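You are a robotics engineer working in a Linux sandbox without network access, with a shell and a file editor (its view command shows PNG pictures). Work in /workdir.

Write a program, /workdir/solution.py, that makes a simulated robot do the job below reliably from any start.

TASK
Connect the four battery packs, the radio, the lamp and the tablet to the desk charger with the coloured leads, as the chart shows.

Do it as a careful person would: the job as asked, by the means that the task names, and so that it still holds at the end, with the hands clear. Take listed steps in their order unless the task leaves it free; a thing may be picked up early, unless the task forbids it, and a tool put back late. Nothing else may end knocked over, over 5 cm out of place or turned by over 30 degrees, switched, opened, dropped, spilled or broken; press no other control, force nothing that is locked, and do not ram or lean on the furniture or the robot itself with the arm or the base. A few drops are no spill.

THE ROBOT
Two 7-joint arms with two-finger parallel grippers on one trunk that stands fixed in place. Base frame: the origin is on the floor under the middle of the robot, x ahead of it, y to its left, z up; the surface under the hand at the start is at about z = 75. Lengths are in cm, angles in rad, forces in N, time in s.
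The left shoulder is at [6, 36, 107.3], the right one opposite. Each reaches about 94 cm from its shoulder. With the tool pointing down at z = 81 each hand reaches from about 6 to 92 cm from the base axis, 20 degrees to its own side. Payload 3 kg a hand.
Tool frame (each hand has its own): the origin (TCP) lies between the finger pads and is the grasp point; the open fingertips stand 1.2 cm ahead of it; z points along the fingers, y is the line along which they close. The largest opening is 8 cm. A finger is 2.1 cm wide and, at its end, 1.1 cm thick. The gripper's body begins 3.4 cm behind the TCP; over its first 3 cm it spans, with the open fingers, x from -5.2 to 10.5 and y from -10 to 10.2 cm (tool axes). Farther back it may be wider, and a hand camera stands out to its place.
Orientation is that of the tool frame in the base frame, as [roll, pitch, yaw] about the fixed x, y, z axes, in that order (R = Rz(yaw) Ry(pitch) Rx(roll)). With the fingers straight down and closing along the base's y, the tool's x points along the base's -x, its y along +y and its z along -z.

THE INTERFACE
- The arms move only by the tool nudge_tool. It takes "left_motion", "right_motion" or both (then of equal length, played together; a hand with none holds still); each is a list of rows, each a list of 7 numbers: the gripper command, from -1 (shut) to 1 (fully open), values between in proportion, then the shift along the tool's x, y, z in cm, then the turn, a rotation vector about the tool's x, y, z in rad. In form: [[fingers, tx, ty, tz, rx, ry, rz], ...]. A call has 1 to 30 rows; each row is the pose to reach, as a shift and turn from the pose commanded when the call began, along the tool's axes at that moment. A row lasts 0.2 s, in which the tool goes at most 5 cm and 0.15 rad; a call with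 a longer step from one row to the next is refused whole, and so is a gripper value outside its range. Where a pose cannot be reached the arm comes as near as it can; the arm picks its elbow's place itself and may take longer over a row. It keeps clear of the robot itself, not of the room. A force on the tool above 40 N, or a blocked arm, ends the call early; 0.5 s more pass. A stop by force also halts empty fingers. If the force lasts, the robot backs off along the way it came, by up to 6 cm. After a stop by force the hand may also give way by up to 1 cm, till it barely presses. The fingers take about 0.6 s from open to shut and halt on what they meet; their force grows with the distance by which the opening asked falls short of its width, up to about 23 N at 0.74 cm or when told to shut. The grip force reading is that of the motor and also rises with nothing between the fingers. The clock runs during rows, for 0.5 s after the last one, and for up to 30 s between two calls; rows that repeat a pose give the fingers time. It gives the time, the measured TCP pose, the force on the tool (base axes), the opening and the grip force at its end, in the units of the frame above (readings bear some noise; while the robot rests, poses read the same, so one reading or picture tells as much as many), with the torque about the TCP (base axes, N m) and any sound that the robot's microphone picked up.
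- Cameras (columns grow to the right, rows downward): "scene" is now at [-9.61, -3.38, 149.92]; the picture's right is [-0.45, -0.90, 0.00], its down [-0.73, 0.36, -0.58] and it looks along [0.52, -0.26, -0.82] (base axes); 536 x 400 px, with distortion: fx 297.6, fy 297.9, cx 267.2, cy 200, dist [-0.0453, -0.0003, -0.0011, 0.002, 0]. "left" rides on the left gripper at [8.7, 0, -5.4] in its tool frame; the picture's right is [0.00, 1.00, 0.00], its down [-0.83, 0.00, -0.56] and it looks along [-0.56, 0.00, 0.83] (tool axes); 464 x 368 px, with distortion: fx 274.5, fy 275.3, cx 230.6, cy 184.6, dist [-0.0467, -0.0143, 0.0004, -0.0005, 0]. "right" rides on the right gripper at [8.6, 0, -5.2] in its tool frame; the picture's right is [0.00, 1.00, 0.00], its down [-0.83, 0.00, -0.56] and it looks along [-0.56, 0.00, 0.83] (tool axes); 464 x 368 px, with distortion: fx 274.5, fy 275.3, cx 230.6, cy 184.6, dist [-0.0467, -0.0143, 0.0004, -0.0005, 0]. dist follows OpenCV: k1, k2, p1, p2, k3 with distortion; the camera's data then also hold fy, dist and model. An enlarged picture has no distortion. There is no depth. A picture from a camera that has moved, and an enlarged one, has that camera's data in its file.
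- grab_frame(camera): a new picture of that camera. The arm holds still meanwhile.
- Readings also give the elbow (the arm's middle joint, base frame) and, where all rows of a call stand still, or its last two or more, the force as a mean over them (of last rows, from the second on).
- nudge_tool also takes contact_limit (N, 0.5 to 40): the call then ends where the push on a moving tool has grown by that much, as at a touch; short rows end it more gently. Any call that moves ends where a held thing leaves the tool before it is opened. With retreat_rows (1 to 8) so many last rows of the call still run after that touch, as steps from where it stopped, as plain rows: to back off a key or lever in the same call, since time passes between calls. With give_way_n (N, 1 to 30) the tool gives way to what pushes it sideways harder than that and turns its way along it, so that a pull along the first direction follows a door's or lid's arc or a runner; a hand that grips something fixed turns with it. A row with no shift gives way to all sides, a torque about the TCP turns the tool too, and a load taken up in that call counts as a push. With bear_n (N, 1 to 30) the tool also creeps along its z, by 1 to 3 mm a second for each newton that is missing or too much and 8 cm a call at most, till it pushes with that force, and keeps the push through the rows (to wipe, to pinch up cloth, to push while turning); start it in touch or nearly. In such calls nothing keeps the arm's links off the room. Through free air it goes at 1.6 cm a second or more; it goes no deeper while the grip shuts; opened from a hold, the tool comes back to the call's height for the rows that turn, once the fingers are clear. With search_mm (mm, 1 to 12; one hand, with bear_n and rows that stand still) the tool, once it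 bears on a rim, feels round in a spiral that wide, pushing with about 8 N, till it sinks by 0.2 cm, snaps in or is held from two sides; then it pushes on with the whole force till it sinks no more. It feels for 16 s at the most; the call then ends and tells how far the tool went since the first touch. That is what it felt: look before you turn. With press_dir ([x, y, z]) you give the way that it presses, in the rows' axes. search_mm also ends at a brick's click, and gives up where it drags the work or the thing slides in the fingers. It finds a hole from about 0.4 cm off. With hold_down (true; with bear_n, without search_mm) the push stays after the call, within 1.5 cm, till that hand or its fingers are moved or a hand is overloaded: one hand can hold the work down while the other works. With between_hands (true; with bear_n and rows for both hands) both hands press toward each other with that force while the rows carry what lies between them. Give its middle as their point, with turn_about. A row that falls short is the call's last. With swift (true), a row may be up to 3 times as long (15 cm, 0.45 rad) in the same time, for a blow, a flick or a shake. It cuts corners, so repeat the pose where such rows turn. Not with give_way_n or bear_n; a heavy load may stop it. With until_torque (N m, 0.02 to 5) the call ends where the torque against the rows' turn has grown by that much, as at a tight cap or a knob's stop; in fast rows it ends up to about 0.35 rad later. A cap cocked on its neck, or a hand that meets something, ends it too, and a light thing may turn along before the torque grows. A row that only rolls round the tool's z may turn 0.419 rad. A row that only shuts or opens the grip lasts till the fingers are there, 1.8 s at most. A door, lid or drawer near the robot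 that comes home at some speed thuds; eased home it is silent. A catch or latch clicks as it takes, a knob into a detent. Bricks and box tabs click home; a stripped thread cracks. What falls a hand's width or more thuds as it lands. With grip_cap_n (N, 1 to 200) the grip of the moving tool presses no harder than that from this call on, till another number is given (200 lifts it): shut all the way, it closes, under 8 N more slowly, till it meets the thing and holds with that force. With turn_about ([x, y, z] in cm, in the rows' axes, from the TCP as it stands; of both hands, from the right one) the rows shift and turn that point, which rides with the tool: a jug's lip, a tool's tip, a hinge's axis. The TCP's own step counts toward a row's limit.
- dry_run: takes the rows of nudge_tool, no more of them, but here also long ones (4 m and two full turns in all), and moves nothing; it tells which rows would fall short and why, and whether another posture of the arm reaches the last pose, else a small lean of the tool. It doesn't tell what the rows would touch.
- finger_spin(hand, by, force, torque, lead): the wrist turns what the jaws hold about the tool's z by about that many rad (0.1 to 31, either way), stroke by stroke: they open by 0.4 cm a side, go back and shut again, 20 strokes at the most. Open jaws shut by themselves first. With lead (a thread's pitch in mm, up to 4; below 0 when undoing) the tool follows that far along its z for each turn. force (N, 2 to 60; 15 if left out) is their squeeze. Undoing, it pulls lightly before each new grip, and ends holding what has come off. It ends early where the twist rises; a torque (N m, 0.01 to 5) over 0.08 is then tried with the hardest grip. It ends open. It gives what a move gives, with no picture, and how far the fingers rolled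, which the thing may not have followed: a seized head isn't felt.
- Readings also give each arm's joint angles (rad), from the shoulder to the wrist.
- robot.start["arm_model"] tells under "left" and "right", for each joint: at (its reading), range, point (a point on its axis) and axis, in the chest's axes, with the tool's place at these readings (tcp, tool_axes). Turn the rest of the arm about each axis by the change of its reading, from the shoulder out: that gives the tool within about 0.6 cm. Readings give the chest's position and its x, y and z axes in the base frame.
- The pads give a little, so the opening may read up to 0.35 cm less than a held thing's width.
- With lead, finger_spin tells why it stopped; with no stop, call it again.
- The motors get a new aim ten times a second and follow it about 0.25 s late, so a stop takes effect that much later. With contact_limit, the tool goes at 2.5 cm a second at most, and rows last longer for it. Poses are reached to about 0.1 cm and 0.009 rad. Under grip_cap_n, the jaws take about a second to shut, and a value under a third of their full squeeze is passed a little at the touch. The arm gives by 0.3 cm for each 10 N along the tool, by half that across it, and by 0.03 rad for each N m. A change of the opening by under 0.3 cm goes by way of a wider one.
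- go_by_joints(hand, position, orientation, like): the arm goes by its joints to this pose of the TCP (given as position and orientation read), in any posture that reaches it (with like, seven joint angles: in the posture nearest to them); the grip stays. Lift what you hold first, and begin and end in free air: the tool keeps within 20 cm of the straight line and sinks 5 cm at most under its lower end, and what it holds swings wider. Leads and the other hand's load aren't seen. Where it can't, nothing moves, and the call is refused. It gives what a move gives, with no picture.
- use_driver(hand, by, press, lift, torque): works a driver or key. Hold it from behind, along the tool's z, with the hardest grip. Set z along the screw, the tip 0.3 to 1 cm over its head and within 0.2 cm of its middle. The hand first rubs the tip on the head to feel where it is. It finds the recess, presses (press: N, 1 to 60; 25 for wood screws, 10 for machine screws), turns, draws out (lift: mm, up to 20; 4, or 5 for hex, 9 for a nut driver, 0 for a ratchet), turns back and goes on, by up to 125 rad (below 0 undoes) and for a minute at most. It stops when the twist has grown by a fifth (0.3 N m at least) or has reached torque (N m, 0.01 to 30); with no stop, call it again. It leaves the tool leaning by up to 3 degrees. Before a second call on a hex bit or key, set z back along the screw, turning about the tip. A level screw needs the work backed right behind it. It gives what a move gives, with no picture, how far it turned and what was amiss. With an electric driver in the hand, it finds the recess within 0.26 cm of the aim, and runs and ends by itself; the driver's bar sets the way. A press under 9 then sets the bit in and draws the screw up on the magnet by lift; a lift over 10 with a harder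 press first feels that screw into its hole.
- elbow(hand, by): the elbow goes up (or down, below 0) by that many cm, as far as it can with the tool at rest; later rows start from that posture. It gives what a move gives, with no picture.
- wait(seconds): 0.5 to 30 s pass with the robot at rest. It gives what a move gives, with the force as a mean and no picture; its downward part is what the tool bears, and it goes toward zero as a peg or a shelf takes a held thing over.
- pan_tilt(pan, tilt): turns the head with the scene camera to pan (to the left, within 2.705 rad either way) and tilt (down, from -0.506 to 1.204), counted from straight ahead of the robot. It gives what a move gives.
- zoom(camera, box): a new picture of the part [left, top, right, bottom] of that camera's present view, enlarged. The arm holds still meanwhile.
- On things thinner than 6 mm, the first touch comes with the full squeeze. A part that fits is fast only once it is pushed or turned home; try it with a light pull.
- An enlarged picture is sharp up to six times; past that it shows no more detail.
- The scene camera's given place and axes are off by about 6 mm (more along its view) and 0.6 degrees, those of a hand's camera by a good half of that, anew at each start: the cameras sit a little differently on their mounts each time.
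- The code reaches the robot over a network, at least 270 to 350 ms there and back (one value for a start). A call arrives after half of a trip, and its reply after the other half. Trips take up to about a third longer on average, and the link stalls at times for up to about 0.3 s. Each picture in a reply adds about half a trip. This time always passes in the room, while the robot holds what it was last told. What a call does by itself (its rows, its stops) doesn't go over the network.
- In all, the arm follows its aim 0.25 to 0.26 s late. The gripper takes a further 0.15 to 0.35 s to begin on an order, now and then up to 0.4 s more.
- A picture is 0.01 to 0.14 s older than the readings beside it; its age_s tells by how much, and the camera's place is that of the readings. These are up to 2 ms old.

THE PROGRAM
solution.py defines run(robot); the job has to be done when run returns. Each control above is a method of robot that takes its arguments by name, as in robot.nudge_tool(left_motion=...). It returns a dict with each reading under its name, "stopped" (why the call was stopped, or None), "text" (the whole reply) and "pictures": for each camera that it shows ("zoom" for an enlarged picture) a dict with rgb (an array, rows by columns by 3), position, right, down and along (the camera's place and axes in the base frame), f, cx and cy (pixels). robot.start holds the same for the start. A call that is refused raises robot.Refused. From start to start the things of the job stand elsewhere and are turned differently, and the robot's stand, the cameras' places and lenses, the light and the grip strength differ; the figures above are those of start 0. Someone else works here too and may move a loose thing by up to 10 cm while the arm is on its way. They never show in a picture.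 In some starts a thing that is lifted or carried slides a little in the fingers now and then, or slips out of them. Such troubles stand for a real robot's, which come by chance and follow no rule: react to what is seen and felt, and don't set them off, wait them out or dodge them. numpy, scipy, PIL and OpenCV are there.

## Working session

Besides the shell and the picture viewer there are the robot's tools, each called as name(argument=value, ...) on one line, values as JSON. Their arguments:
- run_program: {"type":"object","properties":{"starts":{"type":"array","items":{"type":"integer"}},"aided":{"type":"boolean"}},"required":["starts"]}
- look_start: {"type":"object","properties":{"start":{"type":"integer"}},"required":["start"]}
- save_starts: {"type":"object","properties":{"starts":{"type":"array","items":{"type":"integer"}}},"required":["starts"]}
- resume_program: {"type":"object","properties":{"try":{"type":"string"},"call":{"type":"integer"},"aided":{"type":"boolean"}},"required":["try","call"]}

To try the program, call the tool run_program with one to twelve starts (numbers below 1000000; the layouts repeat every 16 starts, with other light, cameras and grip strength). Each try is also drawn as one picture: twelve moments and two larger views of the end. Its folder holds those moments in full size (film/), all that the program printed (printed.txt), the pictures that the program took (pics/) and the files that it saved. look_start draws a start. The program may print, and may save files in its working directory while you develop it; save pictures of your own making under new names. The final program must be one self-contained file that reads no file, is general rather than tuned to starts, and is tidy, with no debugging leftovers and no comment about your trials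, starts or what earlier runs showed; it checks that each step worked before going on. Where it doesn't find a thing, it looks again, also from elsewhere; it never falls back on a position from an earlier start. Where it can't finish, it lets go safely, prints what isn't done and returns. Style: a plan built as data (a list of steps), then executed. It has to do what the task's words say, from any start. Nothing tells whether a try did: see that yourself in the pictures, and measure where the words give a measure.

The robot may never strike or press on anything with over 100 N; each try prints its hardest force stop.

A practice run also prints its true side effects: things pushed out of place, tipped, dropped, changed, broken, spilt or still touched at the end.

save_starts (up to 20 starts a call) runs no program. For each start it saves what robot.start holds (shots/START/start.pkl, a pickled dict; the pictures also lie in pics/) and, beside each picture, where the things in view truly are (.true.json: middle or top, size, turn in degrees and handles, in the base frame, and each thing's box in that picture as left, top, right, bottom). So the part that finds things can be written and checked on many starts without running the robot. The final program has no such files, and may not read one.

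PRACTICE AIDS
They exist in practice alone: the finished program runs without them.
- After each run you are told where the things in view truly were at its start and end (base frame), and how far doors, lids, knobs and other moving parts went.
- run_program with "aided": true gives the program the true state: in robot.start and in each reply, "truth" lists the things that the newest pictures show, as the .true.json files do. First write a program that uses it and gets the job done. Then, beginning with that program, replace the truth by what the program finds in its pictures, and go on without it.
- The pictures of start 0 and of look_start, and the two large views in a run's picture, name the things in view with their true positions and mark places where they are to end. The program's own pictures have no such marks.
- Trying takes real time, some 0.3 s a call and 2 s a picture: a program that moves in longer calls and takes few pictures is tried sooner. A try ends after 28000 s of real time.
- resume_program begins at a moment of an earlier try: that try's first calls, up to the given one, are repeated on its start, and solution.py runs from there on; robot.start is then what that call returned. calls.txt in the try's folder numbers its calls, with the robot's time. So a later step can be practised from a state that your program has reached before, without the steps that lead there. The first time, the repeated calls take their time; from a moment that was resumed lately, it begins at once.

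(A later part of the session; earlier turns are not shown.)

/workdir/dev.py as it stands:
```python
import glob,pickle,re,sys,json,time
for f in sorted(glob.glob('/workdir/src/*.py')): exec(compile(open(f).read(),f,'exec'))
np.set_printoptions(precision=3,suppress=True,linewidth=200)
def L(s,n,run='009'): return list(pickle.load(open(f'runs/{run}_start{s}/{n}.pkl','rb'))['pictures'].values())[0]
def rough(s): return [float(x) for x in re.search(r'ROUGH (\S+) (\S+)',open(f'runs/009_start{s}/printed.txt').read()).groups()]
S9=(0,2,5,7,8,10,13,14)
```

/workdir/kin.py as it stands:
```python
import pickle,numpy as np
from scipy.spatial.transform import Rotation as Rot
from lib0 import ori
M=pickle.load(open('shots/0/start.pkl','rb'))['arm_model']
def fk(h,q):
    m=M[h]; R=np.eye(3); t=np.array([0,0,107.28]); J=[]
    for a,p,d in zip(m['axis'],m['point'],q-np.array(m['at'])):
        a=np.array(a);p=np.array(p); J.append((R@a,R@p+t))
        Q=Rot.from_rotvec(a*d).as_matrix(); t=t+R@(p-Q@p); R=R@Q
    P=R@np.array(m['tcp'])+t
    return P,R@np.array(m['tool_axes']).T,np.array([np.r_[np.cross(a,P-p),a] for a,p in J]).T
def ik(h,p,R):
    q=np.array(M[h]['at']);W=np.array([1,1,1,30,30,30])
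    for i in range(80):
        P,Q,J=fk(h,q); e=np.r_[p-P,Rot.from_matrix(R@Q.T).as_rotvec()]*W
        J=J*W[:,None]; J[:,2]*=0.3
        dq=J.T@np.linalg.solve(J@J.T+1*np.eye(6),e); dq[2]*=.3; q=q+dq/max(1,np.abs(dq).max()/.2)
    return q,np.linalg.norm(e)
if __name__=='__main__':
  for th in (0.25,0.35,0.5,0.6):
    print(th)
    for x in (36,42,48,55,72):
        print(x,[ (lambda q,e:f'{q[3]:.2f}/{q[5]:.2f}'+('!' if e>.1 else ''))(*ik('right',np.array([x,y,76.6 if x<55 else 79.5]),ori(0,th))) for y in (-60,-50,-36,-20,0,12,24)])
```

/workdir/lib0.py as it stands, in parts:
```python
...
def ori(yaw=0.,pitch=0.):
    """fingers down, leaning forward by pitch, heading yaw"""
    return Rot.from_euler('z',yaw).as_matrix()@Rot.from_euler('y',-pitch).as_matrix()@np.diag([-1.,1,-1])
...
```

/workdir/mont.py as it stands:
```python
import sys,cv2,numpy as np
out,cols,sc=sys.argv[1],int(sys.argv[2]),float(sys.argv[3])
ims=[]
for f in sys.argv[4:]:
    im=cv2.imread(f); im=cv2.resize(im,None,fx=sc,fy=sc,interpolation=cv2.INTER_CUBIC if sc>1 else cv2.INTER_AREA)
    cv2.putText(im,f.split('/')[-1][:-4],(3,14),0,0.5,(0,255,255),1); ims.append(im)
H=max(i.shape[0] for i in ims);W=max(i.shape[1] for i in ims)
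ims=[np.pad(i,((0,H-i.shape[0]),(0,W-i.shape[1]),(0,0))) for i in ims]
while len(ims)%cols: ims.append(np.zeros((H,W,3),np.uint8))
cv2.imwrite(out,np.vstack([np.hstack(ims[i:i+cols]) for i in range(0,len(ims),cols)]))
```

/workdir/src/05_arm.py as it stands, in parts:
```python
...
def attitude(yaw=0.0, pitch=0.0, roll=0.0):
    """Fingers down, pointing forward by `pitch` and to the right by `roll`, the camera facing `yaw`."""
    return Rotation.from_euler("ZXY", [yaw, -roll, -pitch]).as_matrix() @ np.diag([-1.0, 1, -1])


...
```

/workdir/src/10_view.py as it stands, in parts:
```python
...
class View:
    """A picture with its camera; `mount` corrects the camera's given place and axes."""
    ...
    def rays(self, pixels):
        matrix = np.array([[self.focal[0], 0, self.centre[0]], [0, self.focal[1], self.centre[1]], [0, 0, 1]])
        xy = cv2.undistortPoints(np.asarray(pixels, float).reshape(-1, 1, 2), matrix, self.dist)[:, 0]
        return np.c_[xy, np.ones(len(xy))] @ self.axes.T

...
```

run_program(starts=[0,16,32,48])

```text
start 0: the program ran to its end; ended at 141 s after 58 calls; force stops 0; side effects: cs green lead b is still touched; picture: runs/015_start0/film.png
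truly, at the start (base frame, cm): yellow charging lead middle [34.5, 1.0, 75.2]; yellow barrel plug middle [46.7, 2.2, 75.5], turned -95.0 degrees; yellow barrel plug middle [46.3, -2.6, 75.5], turned -95.0 degrees; black charging lead middle [41.4, -8.7, 75.2]; black barrel plug middle [52.7, -3.7, 75.5], turned -77.0 degrees; black barrel plug middle [53.8, -8.4, 75.5], turned -77.0 degrees; red charging lead middle [37.9, -17.7, 75.2]; red barrel plug middle [49.4, -13.0, 75.5], turned -79.0 degrees; red barrel plug middle [50.1, -17.8, 75.5], turned -80.0 degrees; blue charging lead middle [32.5, -24.7, 75.3]; blue barrel plug middle [44.0, -26.0, 75.5], turned -111.0 degrees; blue barrel plug middle [44.0, -30.7, 75.5], turned -111.0 degrees; green charging lead middle [41.9, -33.6, 75.2]; green flat plug middle [54.1, -35.8, 75.4], turned -111.0 degrees; green small plug middle [52.2, -40.2, 75.4], turned -112.0 degrees; orange charging lead middle [33.3, -44.0, 75.2]
truly, at the end (base frame, cm): yellow charging lead middle [34.5, 1.0, 75.2]; yellow barrel plug middle [46.7, 2.2, 75.5], turned -95.0 degrees; yellow barrel plug middle [46.3, -2.6, 75.5], turned -95.0 degrees; black charging lead middle [41.4, -8.7, 75.2]; black barrel plug middle [52.7, -3.7, 75.5], turned -77.0 degrees; black barrel plug middle [53.8, -8.4, 75.5], turned -77.0 degrees; red charging lead middle [37.9, -17.7, 75.2]; red barrel plug middle [49.4, -13.0, 75.5], turned -79.0 degrees; red barrel plug middle [50.1, -17.8, 75.5], turned -80.0 degrees; blue charging lead middle [32.5, -24.7, 75.3]; blue barrel plug middle [44.0, -26.0, 75.5], turned -111.0 degrees; blue barrel plug middle [44.0, -30.7, 75.5], turned -111.0 degrees; green charging lead middle [43.3, -49.6, 76.2];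 green flat plug middle [54.3, -36.5, 75.4], turned -52.0 degrees; green small plug middle [52.7, -60.4, 78.7], turned -95.0 degrees; orange charging lead middle [33.3, -44.0, 75.2]

start 16: the program ran to its end; ended at 232 s after 64 calls; force stops 0; side effects: cs green lead b is still touched; cs green lead is still touched; picture: runs/015_start16/film.png
truly, at the start (base frame, cm): yellow charging lead middle [34.5, 1.0, 75.2]; yellow barrel plug middle [46.7, 2.2, 75.5], turned -95.0 degrees; yellow barrel plug middle [46.3, -2.6, 75.5], turned -95.0 degrees; black charging lead middle [41.4, -8.7, 75.2]; black barrel plug middle [52.7, -3.7, 75.5], turned -77.0 degrees; black barrel plug middle [53.8, -8.4, 75.5], turned -77.0 degrees; red charging lead middle [37.9, -17.7, 75.2]; red barrel plug middle [49.4, -13.0, 75.5], turned -79.0 degrees; red barrel plug middle [50.1, -17.8, 75.5], turned -80.0 degrees; blue charging lead middle [32.5, -24.7, 75.3]; blue barrel plug middle [44.0, -26.0, 75.5], turned -111.0 degrees; blue barrel plug middle [44.0, -30.7, 75.5], turned -111.0 degrees; green charging lead middle [41.9, -33.6, 75.2]; green flat plug middle [54.1, -35.8, 75.4], turned -111.0 degrees; green small plug middle [52.2, -40.2, 75.4], turned -112.0 degrees; orange charging lead middle [33.3, -44.0, 75.2]
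truly, at the end (base frame, cm): yellow charging lead middle [34.5, 1.0, 75.2]; yellow barrel plug middle [46.7, 2.2, 75.5], turned -95.0 degrees; yellow barrel plug middle [46.3, -2.6, 75.5], turned -95.0 degrees; black charging lead middle [41.4, -8.7, 75.2]; black barrel plug middle [52.7, -3.7, 75.5], turned -77.0 degrees; black barrel plug middle [53.8, -8.4, 75.5], turned -77.0 degrees; red charging lead middle [37.9, -17.7, 75.2]; red barrel plug middle [49.4, -13.0, 75.5], turned -79.0 degrees; red barrel plug middle [50.1, -17.8, 75.5], turned -80.0 degrees; blue charging lead middle [32.5, -24.7, 75.3]; blue barrel plug middle [44.0, -26.0, 75.5], turned -111.0 degrees; blue barrel plug middle [44.0, -30.7, 75.5], turned -111.0 degrees; green charging lead middle [44.2, -49.8, 77.4]; green flat plug middle [54.3, -36.5, 75.4], turned -48.0 degrees; green small plug middle [52.9, -60.3, 78.3], turned -96.0 degrees; orange charging lead middle [33.3, -44.0, 75.2]

start 32: the program ran to its end; ended at 146 s after 58 calls; force stops 0; side effects: cs green lead b is still touched; picture: runs/015_start32/film.png
truly, at the start (base frame, cm): yellow charging lead middle [34.5, 1.0, 75.2]; yellow barrel plug middle [46.7, 2.2, 75.5], turned -95.0 degrees; yellow barrel plug middle [46.3, -2.6, 75.5], turned -95.0 degrees; black charging lead middle [41.4, -8.7, 75.2]; black barrel plug middle [52.7, -3.7, 75.5], turned -77.0 degrees; black barrel plug middle [53.8, -8.4, 75.5], turned -77.0 degrees; red charging lead middle [37.9, -17.7, 75.2]; red barrel plug middle [49.4, -13.0, 75.5], turned -79.0 degrees; red barrel plug middle [50.1, -17.8, 75.5], turned -80.0 degrees; blue charging lead middle [32.5, -24.7, 75.3]; blue barrel plug middle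 [44.0, -26.0, 75.5], turned -111.0 degrees; blue barrel plug middle [44.0, -30.7, 75.5], turned -111.0 degrees; green charging lead middle [41.9, -33.6, 75.2]; green flat plug middle [54.1, -35.8, 75.4], turned -111.0 degrees; green small plug middle [52.2, -40.2, 75.4], turned -112.0 degrees; orange charging lead middle [33.3, -44.0, 75.2]
truly, at the end (base frame, cm): yellow charging lead middle [34.5, 1.0, 75.2]; yellow barrel plug middle [46.7, 2.2, 75.5], turned -95.0 degrees; yellow barrel plug middle [46.3, -2.6, 75.5], turned -95.0 degrees; black charging lead middle [41.4, -8.7, 75.2]; black barrel plug middle [52.7, -3.7, 75.5], turned -77.0 degrees; black barrel plug middle [53.8, -8.4, 75.5], turned -77.0 degrees; red charging lead middle [37.9, -17.7, 75.2]; red barrel plug middle [49.4, -13.0, 75.5], turned -79.0 degrees; red barrel plug middle [50.1, -17.8, 75.5], turned -80.0 degrees; blue charging lead middle [32.5, -24.7, 75.3]; blue barrel plug middle [44.0, -26.0, 75.5], turned -111.0 degrees; blue barrel plug middle [44.0, -30.7, 75.5], turned -111.0 degrees; green charging lead middle [43.3, -49.5, 76.2]; green flat plug middle [54.3, -36.5, 75.4], turned -52.0 degrees; green small plug middle [52.7, -60.3, 78.7], turned -96.0 degrees; orange charging lead middle [33.3, -44.0, 75.2]

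start 48: the program ran to its end; ended at 140 s after 58 calls; force stops 0; side effects: cs green lead b is still touched; picture: runs/015_start48/film.png
truly, at the start (base frame, cm): yellow charging lead middle [34.5, 1.0, 75.2]; yellow barrel plug middle [46.7, 2.2, 75.5], turned -95.0 degrees; yellow barrel plug middle [46.3, -2.6, 75.5], turned -95.0 degrees; black charging lead middle [41.4, -8.7, 75.2]; black barrel plug middle [52.7, -3.7, 75.5], turned -77.0 degrees; black barrel plug middle [53.8, -8.4, 75.5], turned -77.0 degrees; red charging lead middle [37.9, -17.7, 75.2]; red barrel plug middle [49.4, -13.0, 75.5], turned -79.0 degrees; red barrel plug middle [50.1, -17.8, 75.5], turned -80.0 degrees; blue charging lead middle [32.5, -24.7, 75.3]; blue barrel plug middle [44.0, -26.0, 75.5], turned -111.0 degrees; blue barrel plug middle [44.0, -30.7, 75.5], turned -111.0 degrees; green charging lead middle [41.9, -33.6, 75.2]; green flat plug middle [54.1, -35.8, 75.4], turned -111.0 degrees; green small plug middle [52.2, -40.2, 75.4], turned -112.0 degrees; orange charging lead middle [33.3, -44.0, 75.2]
truly, at the end (base frame, cm): yellow charging lead middle [34.5, 1.0, 75.2]; yellow barrel plug middle [46.7, 2.2, 75.5], turned -95.0 degrees; yellow barrel plug middle [46.3, -2.6, 75.5], turned -95.0 degrees; black charging lead middle [41.4, -8.7, 75.2]; black barrel plug middle [52.7, -3.7, 75.5], turned -77.0 degrees; black barrel plug middle [53.8, -8.4, 75.5], turned -77.0 degrees; red charging lead middle [37.9, -17.7, 75.2]; red barrel plug middle [49.4, -13.0, 75.5], turned -79.0 degrees; red barrel plug middle [50.1, -17.8, 75.5], turned -80.0 degrees; blue charging lead middle [32.5, -24.7, 75.3]; blue barrel plug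 middle [44.0, -26.0, 75.5], turned -111.0 degrees; green charging lead middle [43.3, -49.5, 76.3]; green small plug middle [52.7, -60.2, 78.7], turned -96.0 degrees; purple charging lead middle [29.9, -52.2, 75.2]; grey sock tub middle [39.0, 44.0, 76.7], turned -90.0 degrees; white dish middle [37.5, 24.0, 76.0], turned -90.0 degrees
```

```bash
cd /workdir && for d in runs/015_*; do echo $d; grep -h "ROOM\|RESULT\|^grasp" $d/log.txt; done
```

```text
runs/015_start0
grasp [-1.15  0.    2.01] 1.19
ROOM 0.12 0.11 -0.31
RESULT (0, 0.12, 0.11) direct ['snap'] -0.38 after ['snap'] [-0.38  0.02 -0.07]
ROOM 0.14 0.08 -0.34
RESULT (0, 0.14, 0.08) direct ['snap'] -0.33 after ['snap'] [-0.33  0.02  0.01]
ROOM 0.09 0.14 -0.09
RESULT (0, 0.09, 0.14) direct ['snap'] -0.35 after ['snap'] [-0.35  0.07  0.03]
ROOM 0.06 0.19 -0.1
RESULT (0, 0.06, 0.19) direct ['snap'] -0.4 after ['snap'] [-0.4   0.09 -0.08]
ROOM 0.14 0.12 -0.44
RESULT (0, 0.14, 0.12) direct ['snap'] -0.34 after ['snap'] [-0.34  0.06 -0.02]
ROOM 0.16 0.05 -0.26
RESULT (0, 0.16, 0.05) direct ['snap'] -0.39 after ['snap'] [-0.39  0.01  0.05]
ROOM 0.1 0.1 -0.11
RESULT (0, 0.1, 0.1) direct ['snap'] -0.31 after ['snap'] [-0.31 -0.01  0.01]
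runs/015_start16
grasp [-1.12  0.    2.1 ] 1.17
ROOM 0.12 0.11 -0.34
RESULT (1, 0.12, 0.11) direct ['snap'] -0.4 after ['snap'] [-0.4  -0.    0.01]
ROOM 0.14 0.08 -0.34
RESULT (1, 0.14, 0.08) direct [] -1.04 after [] [-0.83 -0.07  0.01]
ROOM 0.09 0.14 -0.31
RESULT (1, 0.09, 0.14) direct [] -0.87 after [] [-0.64  0.29  0.26]
ROOM 0.06 0.19 -0.14
RESULT (1, 0.06, 0.19) direct [] -0.59 after [] [0.43 0.44 0.1 ]
ROOM 0.14 0.12 -0.48
RESULT (1, 0.14, 0.12) direct [] 0.44 after [] [0.45 0.16 0.02]
ROOM 0.16 0.05 -0.24
RESULT (1, 0.16, 0.05) direct [] 0.49 after [] [0.5  0.05 0.27]
ROOM 0.1 0.1 -0.05
RESULT (1, 0.1, 0.1) direct [] 0.45 after [] [0.45 0.17 0.45]
runs/015_start32
grasp [-1.33  0.    2.17] 1.17
ROOM 0.12 0.11 -0.35
RESULT (2, 0.12, 0.11) direct ['snap'] -0.18 after ['snap'] [-0.18 -0.08  0.05]
ROOM 0.14 0.08 -0.4
RESULT (2, 0.14, 0.08) direct ['snap'] -0.19 after ['snap'] [-0.19 -0.05  0.03]
ROOM 0.09 0.14 -0.22
RESULT (2, 0.09, 0.14) direct ['snap'] -0.2 after ['snap'] [-0.2   0.   -0.08]
ROOM 0.06 0.19 -0.3
RESULT (2, 0.06, 0.19) direct ['snap'] -0.24 after ['snap'] [-0.24  0.08 -0.09]
ROOM 0.14 0.12 -0.55
RESULT (2, 0.14, 0.12) direct ['snap'] -0.18 after ['snap'] [-0.18  0.   -0.03]
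ROOM 0.16 0.05 -0.17
RESULT (2, 0.16, 0.05) direct ['snap'] -0.11 after ['snap'] [-0.11 -0.01 -0.06]
ROOM 0.1 0.1 -0.23
RESULT (2, 0.1, 0.1) direct ['snap'] -0.19 after ['snap'] [-0.19  0.01 -0.04]
runs/015_start48
grasp [-1.34  0.    2.1 ] 1.18
ROOM 0.12 0.11 -0.32
RESULT (3, 0.12, 0.11) direct ['snap'] -0.43 after ['snap'] [-0.43  0.05  0.04]
ROOM 0.14 0.08 -0.25
RESULT (3, 0.14, 0.08) direct ['snap'] -0.33 after ['snap'] [-0.33  0.02 -0.06]
ROOM 0.09 0.14 -0.19
RESULT (3, 0.09, 0.14) direct ['snap'] -0.39 after ['snap'] [-0.39  0.05  0.  ]
ROOM 0.06 0.19 -0.15
RESULT (3, 0.06, 0.19) direct ['snap'] -0.4 after ['snap'] [-0.4   0.09  0.01]
ROOM 0.14 0.12 -0.42
RESULT (3, 0.14, 0.12) direct ['snap'] -0.31 after ['snap'] [-0.31 -0.03 -0.11]
ROOM 0.16 0.05 -0.19
RESULT (3, 0.16, 0.05) direct ['snap'] -0.26 after ['snap'] [-0.26 -0.03  0.03]
ROOM 0.1 0.1 -0.13
RESULT (3, 0.1, 0.1) direct ['snap'] -0.27 after ['snap'] [-0.27  0.04  0.11]
```

```bash
cd /workdir && cat > t6.py <<'E'
import json,glob,numpy as np
from kin import *
for s in range(16):
    T={}
    for c in ('scene','left','right'):
        for t in json.load(open(f'shots/{s}/pics/000_{c}.true.json'))['things']:
            T[(t['name'],tuple(t.get('centre',[0])))]=t
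    P=[(k[0].split()[0][:3]+k[0].split()[1][0],k[1][0],k[1][1],t['yaw']+90) for k,t in T.items() if 'plug' in k[0]]
    O=[(k[0][:14],k[1]) for k,t in T.items() if 'plug' not in k[0] and 'lead' not in k[0] and ('pack' in k[0] or 'charg' in k[0] or 'tablet' in k[0])]
    P.sort(key=lambda p:-p[2]); q,e=ik('right',np.array([P[0][1]-1,P[0][2],76.6]),ori(np.radians(P[0][3]),0.5))
    print(s,P[0],P[-1],len(P),'ik',np.round(q,1),round(e,2),O[:2])
E
python t6.py; for s in 0 2 5 7 8 10 13 14; do grep -h ROUGH runs/009_start$s/printed.txt; done; ls runs/015_start0/pics runs/012_start0/pics runs/008_start0/pics
```

```text
0 ('yelb', 46.7, 2.2, -5.0) ('gres', 52.2, -40.2, -22.0) 10 ik [ 0.6  0.6  0.2  2.2 -1.5  0.5  2.2] 0.0 []
1 ('yelb', 55.3, 9.3, -13.0) ('gres', 52.1, -40.5, -3.0) 10 ik [ 0.7  0.8  0.1  1.8 -1.1  0.6  1.9] 0.0 []
2 ('yelb', 60.7, 9.4, 5.0) ('gres', 59.3, -37.4, -28.0) 10 ik [ 0.7  0.8  0.   1.7 -1.1  0.3  1.6] 0.0 []
3 ('yelb', 56.9, 20.3, -6.0) ('gres', 48.2, -23.4, 18.0) 10 ik [ 0.8  1.   0.1  1.4 -0.9  0.6  1.7] 0.0 []
4 ('yelb', 60.3, 0.4, 4.0) ('gres', 61.5, -44.9, -23.0) 10 ik [ 0.6  0.7 -0.   1.9 -1.3  0.2  1.8] 0.0 []
5 ('blab', 58.5, -3.6, 12.0) ('gres', 53.7, -46.7, 20.0) 10 ik [ 0.7  0.7 -0.2  2.  -1.6 -0.   1.9] 0.0 []
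6 ('yelb', 48.9, 8.7, -18.0) ('blub', 56.4, -31.9, 9.0) 10 ik [ 0.7  0.7  0.2  2.  -1.2  0.6  2.2] 0.0 []
7 ('yelb', 57.7, 23.3, 21.0) ('gres', 52.3, -24.8, -20.0) 10 ik [ 0.8  1.   0.   1.4 -0.8  0.4  1.2] 0.0 []
8 ('yelb', 56.6, 15.7, 8.0) ('gres', 64.8, -24.5, 3.0) 10 ik [ 0.7  0.9  0.1  1.7 -1.1  0.4  1.6] 0.0 []
9 ('yelb', 49.3, 0.3, 1.0) ('gres', 57.6, -43.6, 16.0) 10 ik [ 0.5  0.6  0.1  2.2 -1.6  0.4  2.2] 0.0 []
10 ('yelb', 60.3, 21.8, -23.0) ('gres', 49.6, -23.9, -15.0) 10 ik [ 0.8  1.2  0.1  1.1 -0.8  0.9  1.8] 0.0 []
11 ('yelb', 54.4, -0.4, 18.0) ('gres', 57.1, -45.0, 7.0) 10 ik [ 0.8  0.7 -0.3  2.  -1.8 -0.   2.1] 0.0 []
12 ('yelb', 52.6, 10.1, 4.0) ('gres', 47.4, -42.4, -9.0) 10 ik [ 0.7  0.7  0.1  1.9 -1.3  0.4  1.9] 0.0 []
13 ('yelb', 67.1, 12.1, -1.0) ('gres', 68.6, -32.8, -4.0) 10 ik [ 0.7  1.   0.   1.4 -0.8  0.5  1.4] 0.0 []
14 ('yelb', 39.1, 11.1, 21.0) ('gres', 51.1, -29.4, 4.0) 10 ik [ 0.7  0.6  0.2  2.1 -1.7  0.4  2.1] 0.0 []
15 ('yelb', 63.0, 6.4, -2.0) ('gres', 55.4, -38.2, -11.0) 10 ik [ 0.6  0.8  0.   1.7 -1.1  0.4  1.6] 0.0 []
ROUGH 56.802262560588346 -0.9993513159367016
ROUGH 71.16334199035695 3.613479726383905
ROUGH 61.52244278925773 -5.780230856540759
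ROUGH 61.40143597228511 13.68524426965351
ROUGH 71.97730299458547 15.12276170370943
ROUGH 61.60550259002725 14.522638838952007
ROUGH 76.0553016495394 9.234086855196539
ROUGH 55.538426168246936 10.106250886820845
runs/008_start0/pics:
058_zoom.json
058_zoom.png

runs/012_start0/pics:
000_left.json
000_left.png
000_right.json
000_right.png
000_scene.json
000_scene.png

runs/015_start0/pics:
000_left.json
000_left.png
000_right.json
000_right.png
000_scene.json
000_scene.png
009_zoom.json
009_zoom.png
012_zoom.json
012_zoom.png
```

```bash
cd /workdir && df -h . | tail -1; python mont.py view/a.png 3 1.3 runs/015_start0/pics/009_zoom.png runs/015_start0/pics/012_zoom.png runs/015_start16/pics/012_zoom.png runs/015_start0/pics/000_right.png runs/009_start2/pics/010_right.png runs/008_start0/pics/058_zoom.png; cat runs/015_start0/pics/012_zoom.json; head -30 runs/015_start0/log.txt
```

```text
/dev/vda        252G  1.8G   80G   3% /
{"position": [40.51, -39.99, 82.06], "right": [-0.0003, 1.0, 0.0012], "down": [0.4572, -0.0009, 0.8894], "along": [0.8894, 0.0008, -0.4572], "f": 693.0, "cx": 233.2, "cy": -103.8, "age_s": 0.042}    4s run [ 30.13  47.94 107.84] [ 0.  0. -0.] err [ 0.13 -0.06 -0.16] F [-0.5, 0.8, -0.4] w 8.01 q [0.1, -1.1, -0.5, 2.8, -0.4, 1.4, -0.0]  
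    8s grasp [ 51.64 -40.06  85.36] [ 0.  -0.   0.5] err [ 0.14 -0.06 -0.14] F [0.3, 0.0, 0.2] w 2.62 q [0.4, 0.2, -0.3, 2.4, 2.3, 0.0, -2.2]  
    10s grasp [ 51.56 -40.03  77.99] [ 0.  -0.   0.5] err [ 0.06 -0.03 -0.11] F [0.2, -0.3, 0.4] w 2.62 q [0.5, 0.5, -0.4, 2.4, 2.5, 0.2, -2.3]  
    13s grasp [ 51.6  -39.92  76.55] [ 0.  -0.   0.5] err [0.1  0.08 0.65] F [1.3, 0.6, 0.6] w 2.62 q [0.5, 0.5, -0.4, 2.4, 2.5, 0.2, -2.3] stopped in row 11 (right hand): the force on the tool change 
    14s grasp [ 51.53 -40.    76.56] [ 0.  -0.   0.5] err [-0.07 -0.08 -0.07] F [0.6, -0.4, -0.1] w 2.62 q [0.5, 0.5, -0.4, 2.4, 2.5, 0.2, -2.3]  
    17s grasp [ 51.53 -40.01  76.66] [ 0.  -0.   0.5] err [-0.07 -0.09  0.03] F [-0.7, 0.6, 2.3] w 1.19 q [0.5, 0.5, -0.4, 2.4, 2.5, 0.2, -2.3]  
grasp [-1.15  0.    2.01] 1.19
    19s grasp [ 50.48 -39.97  81.6 ] [ 0.  -0.   0.5] err [-0.12 -0.05 -0.03] F [1.0, 0.9, 0.0] w 1.19 q [0.5, 0.3, -0.4, 2.4, 2.4, 0.1, -2.3]  
    23s run [ 52.11 -57.84  79.74] [-0.11  0.12  0.5 ] err [-0.25  0.   -0.06] F [0.3, 1.2, 0.5] w 1.19 q [0.2, 0.5, -0.5, 2.3, 2.2, 0.2, -2.2]  
    27s run [ 52.17 -60.56  79.8 ] [-0.11  0.12  0.5 ] err [-0.19  1.28 -0.  ] F [-0.6, 1.1, -0.3] w 1.19 q [0.2, 0.5, -0.5, 2.3, 2.1, 0.2, -2.2] stopped in row 16 (right hand): the force on the tool change 
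ROOM 0.12 0.11 -0.31
    28s run [ 52.08 -59.57  79.76] [-0.11  0.12  0.5 ] err [-0.09 -0.01 -0.04] F [0.0, -0.1, -0.3] w 1.19 q [0.2, 0.5, -0.5, 2.3, 2.2, 0.2, -2.2]  
    30s insert [ 52.94 -60.35  79.77] [-0.11  0.11  0.5 ] err [-0.12 -0.09 -0.03] F [0.0, -0.1, 0.1] w 1.19 q [0.2, 0.6, -0.5, 2.2, 2.1, 0.2, -2.2]  
    32s insert [ 53.1  -60.29  79.87] [-0.11  0.12  0.5 ] err [ 0.04 -0.03  0.07] F [0.2, 0.1, -0.1] w 1.19 q [0.2, 0.6, -0.5, 2.2, 2.1, 0.2, -2.2]  
    36s insert [ 54.19 -60.33  79.75] [-0.11  0.12  0.49] err [-1.17 -0.07 -0.05] F [-0.5, -1.9, -0.7] w 1.19 q [0.2, 0.6, -0.5, 2.2, 2.0, 0.2, -2.1] stopped in row 15 (right hand): the force on the tool change ['heard: snap']
RESULT (0, 0.12, 0.11) direct ['snap'] -0.38 after ['snap'] [-0.38  0.02 -0.07]
    38s run [ 51.75 -60.09  79.7 ] [-0.11  0.12  0.5 ] err [ 0.06  0.04 -0.05] F [-0.4, 0.4, 0.0] w 1.19 q [0.2, 0.5, -0.5, 2.3, 2.1, 0.2, -2.2]  ['heard: pop']
    40s run [ 52.38 -57.74  79.96] [-0.08  0.14  0.51] err [0.03 0.14 0.16] F [0.9, -0.2, -0.1] w 1.19 q [0.3, 0.5, -0.5, 2.3, 2.2, 0.2, -2.3]  
    44s run [ 52.38 -60.65  79.8 ] [-0.08  0.14  0.51] err [0.03 1.23 0.  ] F [-0.5, 0.7, -0.2] w 1.19 q [0.2, 0.6, -0.6, 2.3, 2.1, 0.3, -2.3] stopped in row 17 (right hand): the force on the tool change 
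ROOM 0.14 0.08 -0.34
    46s run [ 52.31 -59.7   79.72] [-0.08  0.14  0.51] err [-0.07 -0.05 -0.08] F [-0.1, -0.7, 0.1] w 1.19 q [0.2, 0.6, -0.6, 2.3, 2.2, 0.3, -2.3]  
    47s insert [ 52.96 -60.41  79.67] [-0.08  0.13  0.5 ] err [-0.09 -0.09 -0.13] F [0.4, 0.1, 0.3] w 1.19 q [0.2, 0.6, -0.5, 2.2, 2.1, 0.3, -2.2]  
    49s insert [ 53.02 -60.29  79.83] [-0.07  0.14  0.5 ] err [-0.03  0.03  0.03] F [0.7, 0.2, -0.8] w 1.19 q [0.2, 0.6, -0.5, 2.2, 2.1, 0.2, -2.2]  
    53s insert [ 54.24 -60.35  79.84] [-0.08  0.14  0.48] err [-1.11 -0.03  0.04] F [-1.2, -2.4, -0.2] w 1.19 q [0.2, 0.6, -0.5, 2.2, 2.0, 0.2, -2.1] stopped in row 15 (right hand): the force on the tool change ['heard: snap']
RESULT (0, 0.14, 0.08) direct ['snap'] -0.33 after ['snap'] [-0.33  0.02  0.01]
    56s run [ 51.72 -60.03  79.82] [-0.07  0.14  0.5 ] err [-0.02  0.12 -0.02] F [0.8, -0.5, -0.3] w 1.19 q [0.2, 0.5, -0.6, 2.3, 2.1, 0.3, -2.3]  ['heard: pop']
    58s run [ 52.46 -57.75  79.96] [-0.14  0.08  0.51] err [0.1  0.07 0.15] F [0.1, 0.2, 0.5] w 1.19 q [0.2, 0.5, -0.5, 2.3, 2.2, 0.2, -2.2]  
    61s run [ 52.38 -60.33  79.8 ] [-0.14  0.08  0.51] err [ 0.02  1.49 -0.01] F [-0.4, 0.9, -0.7] w 1.19 q [0.2, 0.5, -0.5, 2.3, 2.1, 0.3, -2.1] stopped in row 14 (right hand): the force on the tool change 
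ROOM 0.09 0.14 -0.09
    63s run [ 52.32 -59.29  79.76] [-0.14  0.08  0.51] err [-0.06  0.04 -0.04] F [-0.6, 0.6, 0.1] w 1.19 q [0.2, 0.5, -0.5, 2.3, 2.1, 0.3, -2.2]  
```

View /workdir/view/a.png

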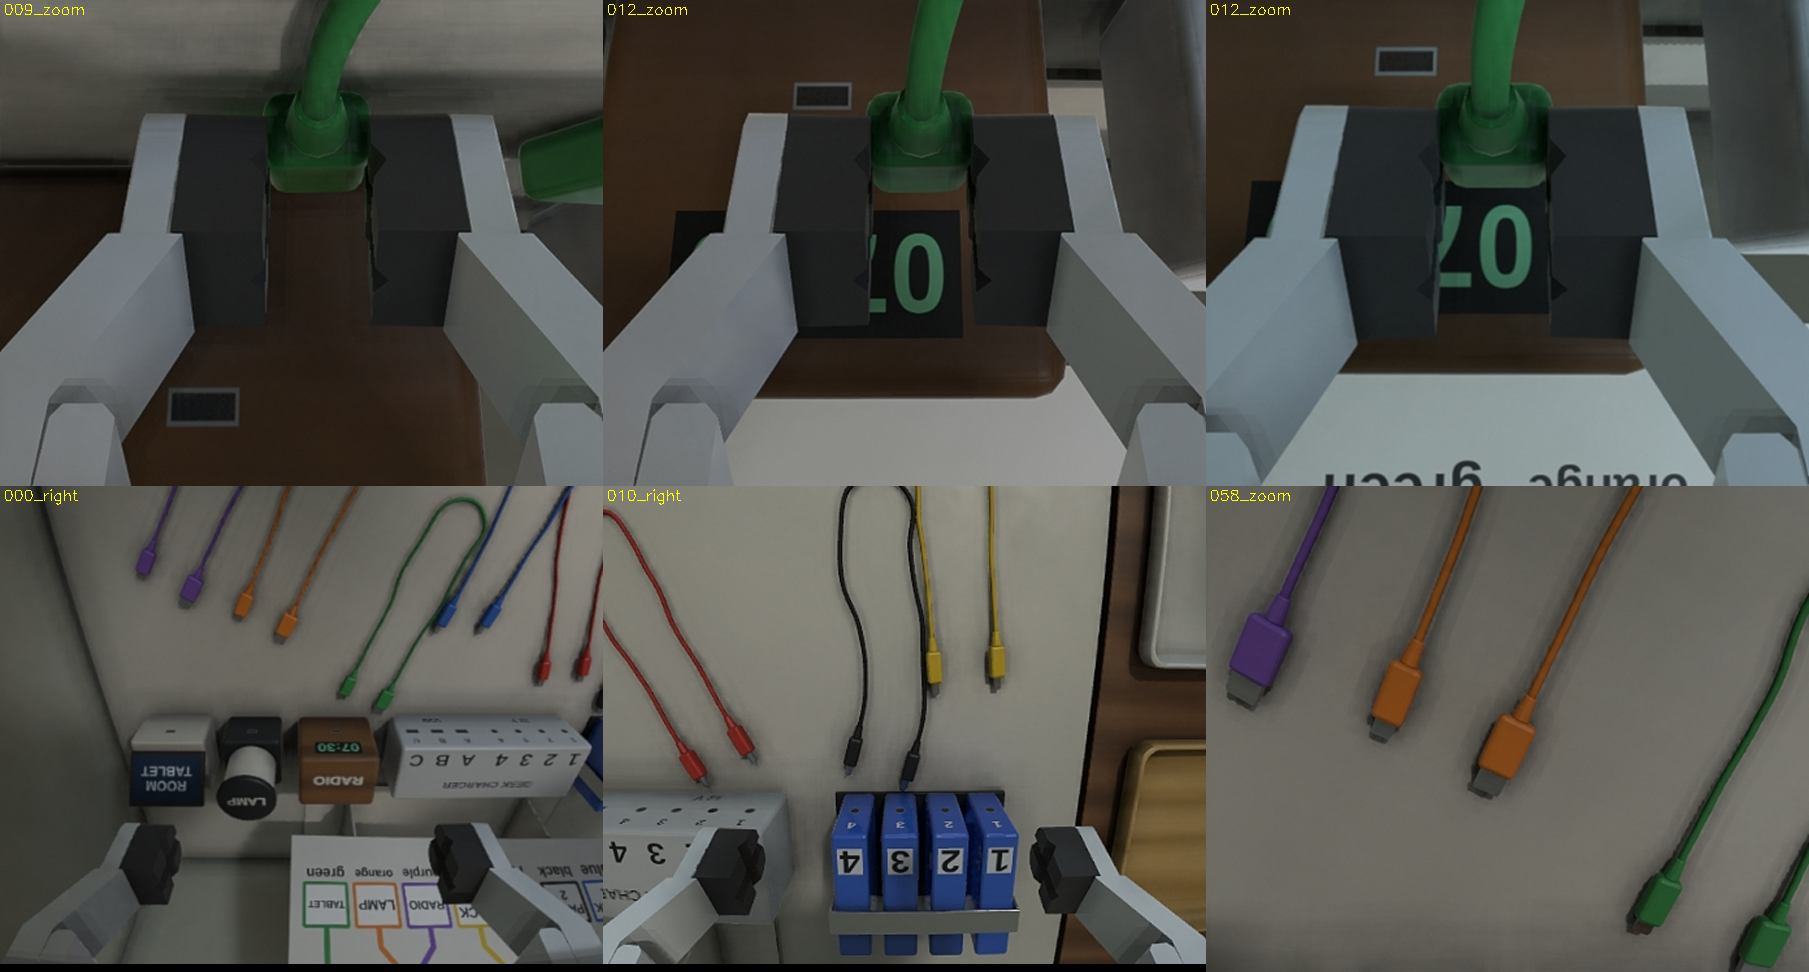

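```bash
cd /workdir && grep -h "^TABLE\|^WALL\|^LAMP\|^TABLET\|^calibrate\|^sockets" runs/010_start*/log.txt; python - <<'E'
from dev import *
import json
# finger outline in tool frame from the zoom picture
p=json.load(open('runs/015_start0/pics/012_zoom.json')); p['rgb']=cv2.imread('runs/015_start0/pics/012_zoom.png')[...,::-1]
v=View(p); P=np.array([50.48,-39.97,81.6]); R=attitude(0,0.5)
for name,uv in dict(tipL=(262,114),tipLo=(185,114),tipLw=(147,114),padLb=(180,232),padLw=(125,232),padend=(195,332),padendi=(265,325),tipR=(372,115),tipRo=(452,115),tipRw=(490,115),padR=(470,232),padRw=(520,232)).items():
    r=v.rays([np.array(uv)/1.3])[0]@R; o=(v.position-P)@R
    print(name,o+r*(1.05-o[0])/r[0])
print(o)
E
python mont.py view/a.png 3 1 runs/010_start{0,3,6,13}/pics/00[7-9]_right.png runs/010_start{0,3}/pics/00[4-6]_right.png
```

```text
calibrate [-0.22  0.04 -0.99  4.76  3.73 -1.04] sd [0.03 0.05 0.02 0.04 0.03 0.05] res [0.01 0.02 0.06]
sockets {'pack': 4, 'port': 4, 'usb': 3, 'radio': 1, 'lamp': 1, 'tablet': 1} [2, 2, 3, 3, 3, 3, 3, 4, 5, 5, 4, 2, 3, 3] [0.65, 0.77, 0.88, 1.28, 1.07, 1.05, 1.02, 1.06, 1.33, 1.12, 1.16, 1.11, 0.78, 1.05]
calibrate [-0.2   0.05 -1.    5.19  3.5  -0.82] sd [0.04 0.06 0.02 0.04 0.03 0.06] res [0.01 0.02 0.05]
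sockets {'pack': 4, 'port': 4, 'usb': 3, 'radio': 1, 'lamp': 1, 'tablet': 1} [2, 2, 3, 3, 3, 3, 3, 4, 5, 5, 3, 2, 3, 3] [0.67, 0.79, 0.88, 1.24, 0.99, 0.89, 0.96, 0.98, 1.16, 1.02, 1.07, 1.17, 0.94, 0.99]
WALL 1.4740308045296544
TABLET -3.430797788545135
LAMP 0.35 -3.0907977885451317
LAMP 0.45 -2.5107977885451334
LAMP 0.55 -1.7907977885451345
TABLE 0.2 77.5
TABLE 0.55 77.6
TABLE 0.65 77.62
calibrate [-0.1   0.07 -0.14 -1.28 -4.48 -0.95] sd [0.03 0.04 0.02 0.04 0.03 0.05] res [0.01 0.02 0.89]
sockets {'pack': 5, 'port': 4, 'usb': 3, 'radio': 1, 'lamp': 1, 'tablet': 1} [2, 2, 3, 3, 2, 3, 3, 3, 4, 5, 4, 3, 2, 3, 3] [0.78, 0.8, 0.89, 0.9, 0.35, 0.99, 0.94, 0.95, 0.93, 1.36, 1.02, 1.02, 0.86, 0.93, 0.81]
calibrate [-0.1   0.07 -0.14 -1.32 -4.73 -0.95] sd [0.03 0.04 0.02 0.04 0.03 0.05] res [0.01 0.02 0.05]
sockets {'pack': 4, 'port': 4, 'usb': 3, 'radio': 1, 'lamp': 1, 'tablet': 1} [2, 2, 3, 3, 3, 3, 3, 4, 5, 4, 3, 2, 3, 3] [0.77, 0.77, 0.86, 0.89, 0.95, 0.9, 0.92, 0.92, 1.35, 1.01, 1.04, 0.89, 1.01, 0.8]
WALL 1.3315640887893494
TABLET -3.384483598455688
LAMP 0.35 -3.094483598455696
LAMP 0.45 -2.5144835984556977
LAMP 0.55 -1.6944835984556903
TABLE 0.2 77.51
TABLE 0.55 76.61
TABLE 0.65 77.2
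calibrate [ 0.25  0.    0.6   5.27 -6.2   1.4 ] sd [0.08 0.08 0.03 0.04 0.03 0.05] res [0.   0.01 1.15]
sockets {'pack': 4, 'port': 3, 'usb': 2, 'radio': 1, 'lamp': 1, 'tablet': 1} [2, 2, 3, 3, 2, 2, 3, 2, 2, 2, 3, 2] [0.63, 0.73, 0.73, 0.73, 0.83, 0.82, 0.87, 0.78, 0.76, 0.73, 0.73, 0.76]
calibrate [ 0.19 -0.09  0.63  3.14 -2.23  1.26] sd [0.03 0.04 0.02 0.03 0.03 0.04] res [0.   0.01 0.01]
sockets {'pack': 4, 'port': 4, 'usb': 3, 'radio': 1, 'lamp': 1, 'tablet': 1} [2, 2, 3, 3, 3, 3, 3, 3, 5, 3, 2, 2, 3, 3] [0.65, 0.75, 0.77, 0.83, 0.96, 0.97, 0.95, 1.01, 0.93, 0.98, 0.91, 0.77, 0.7, 0.82]
WALL 1.4218763688957168
TABLET -2.2975185168381316
LAMP 0.35 -3.0375185168381336
LAMP 0.45 -2.4875185168381293
LAMP 0.55 -1.6275185168381299
TABLE 0.2 77.26
TABLE 0.55 76.6
TABLE 0.65 76.85
calibrate [ 0.16 -0.09  0.11  5.08  5.63 -5.3 ] sd [0.05 0.06 0.02 0.03 0.03 0.05] res [0.   0.01 0.02]
sockets {'pack': 4, 'port': 4, 'usb': 4, 'radio': 1, 'lamp': 1, 'tablet': 0} [2, 2, 3, 3, 3, 2, 2, 2, 3, 3, 2, 2, 3, 3] [0.7, 0.75, 0.83, 0.86, 1.55, 0.88, 0.85, 0.86, 1.06, 0.94, 0.95, 0.88, 0.89, 0.77]
calibrate [ 0.14 -0.08  0.12  5.38  6.57 -4.98] sd [0.02 0.04 0.02 0.03 0.03 0.04] res [0.   0.01 0.02]
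sockets {'pack': 4, 'port': 4, 'usb': 3, 'radio': 1, 'lamp': 1, 'tablet': 1} [2, 2, 3, 3, 3, 3, 3, 4, 5, 5, 3, 2, 3, 3] [0.7, 0.79, 0.87, 0.9, 1.69, 0.96, 0.99, 1.02, 1.2, 1.01, 1.0, 0.93, 0.92, 0.95]
WALL 1.4791577313168958
TABLET -3.3324117541622655
LAMP 0.35 -3.0324117541622684
LAMP 0.45 -2.472411754162266
LAMP 0.55 -1.7924117541622664
TABLE 0.2 77.73
TABLE 0.55 77.62
TABLE 0.65 76.92
tipL [ 1.05  -0.447  1.184]
tipLo [ 1.05  -1.256  1.185]
tipLw [ 1.05  -1.656  1.185]
padLb [ 1.05  -1.154 -0.196]
padLw [ 1.05  -1.663 -0.195]
padend [ 1.05  -0.924 -1.129]
padendi [ 1.05  -0.339 -1.07 ]
tipR [1.05  0.708 1.169]
tipRo [1.05  1.547 1.167]
tipRw [1.05  1.946 1.167]
padR [ 1.05   1.525 -0.199]
padRw [ 1.05   1.987 -0.2  ]
[ 8.529 -0.02  -5.184][ WARN:0@0.032] global loadsave.cpp:275 findDecoder imread_('runs/010_start0/pics/00[7-9]_right.png'): can't open/read file: check file path/integrity
Traceback (most recent call last):
  File "/workdir/mont.py", line 5, in <module>
    im=cv2.imread(f); im=cv2.resize(im,None,fx=sc,fy=sc,interpolation=cv2.INTER_CUBIC if sc>1 else cv2.INTER_AREA)
                         ~~~~~~~~~~^^^^^^^^^^^^^^^^^^^^^^^^^^^^^^^^^^^^^^^^^^^^^^^^^^^^^^^^^^^^^^^^^^^^^^^^^^^^^^^
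cv2.error: OpenCV(4.12.0) /io/opencv/modules/imgproc/src/resize.cpp:4208: error: (-215:Assertion failed) !ssize.empty() in function 'resize'
```

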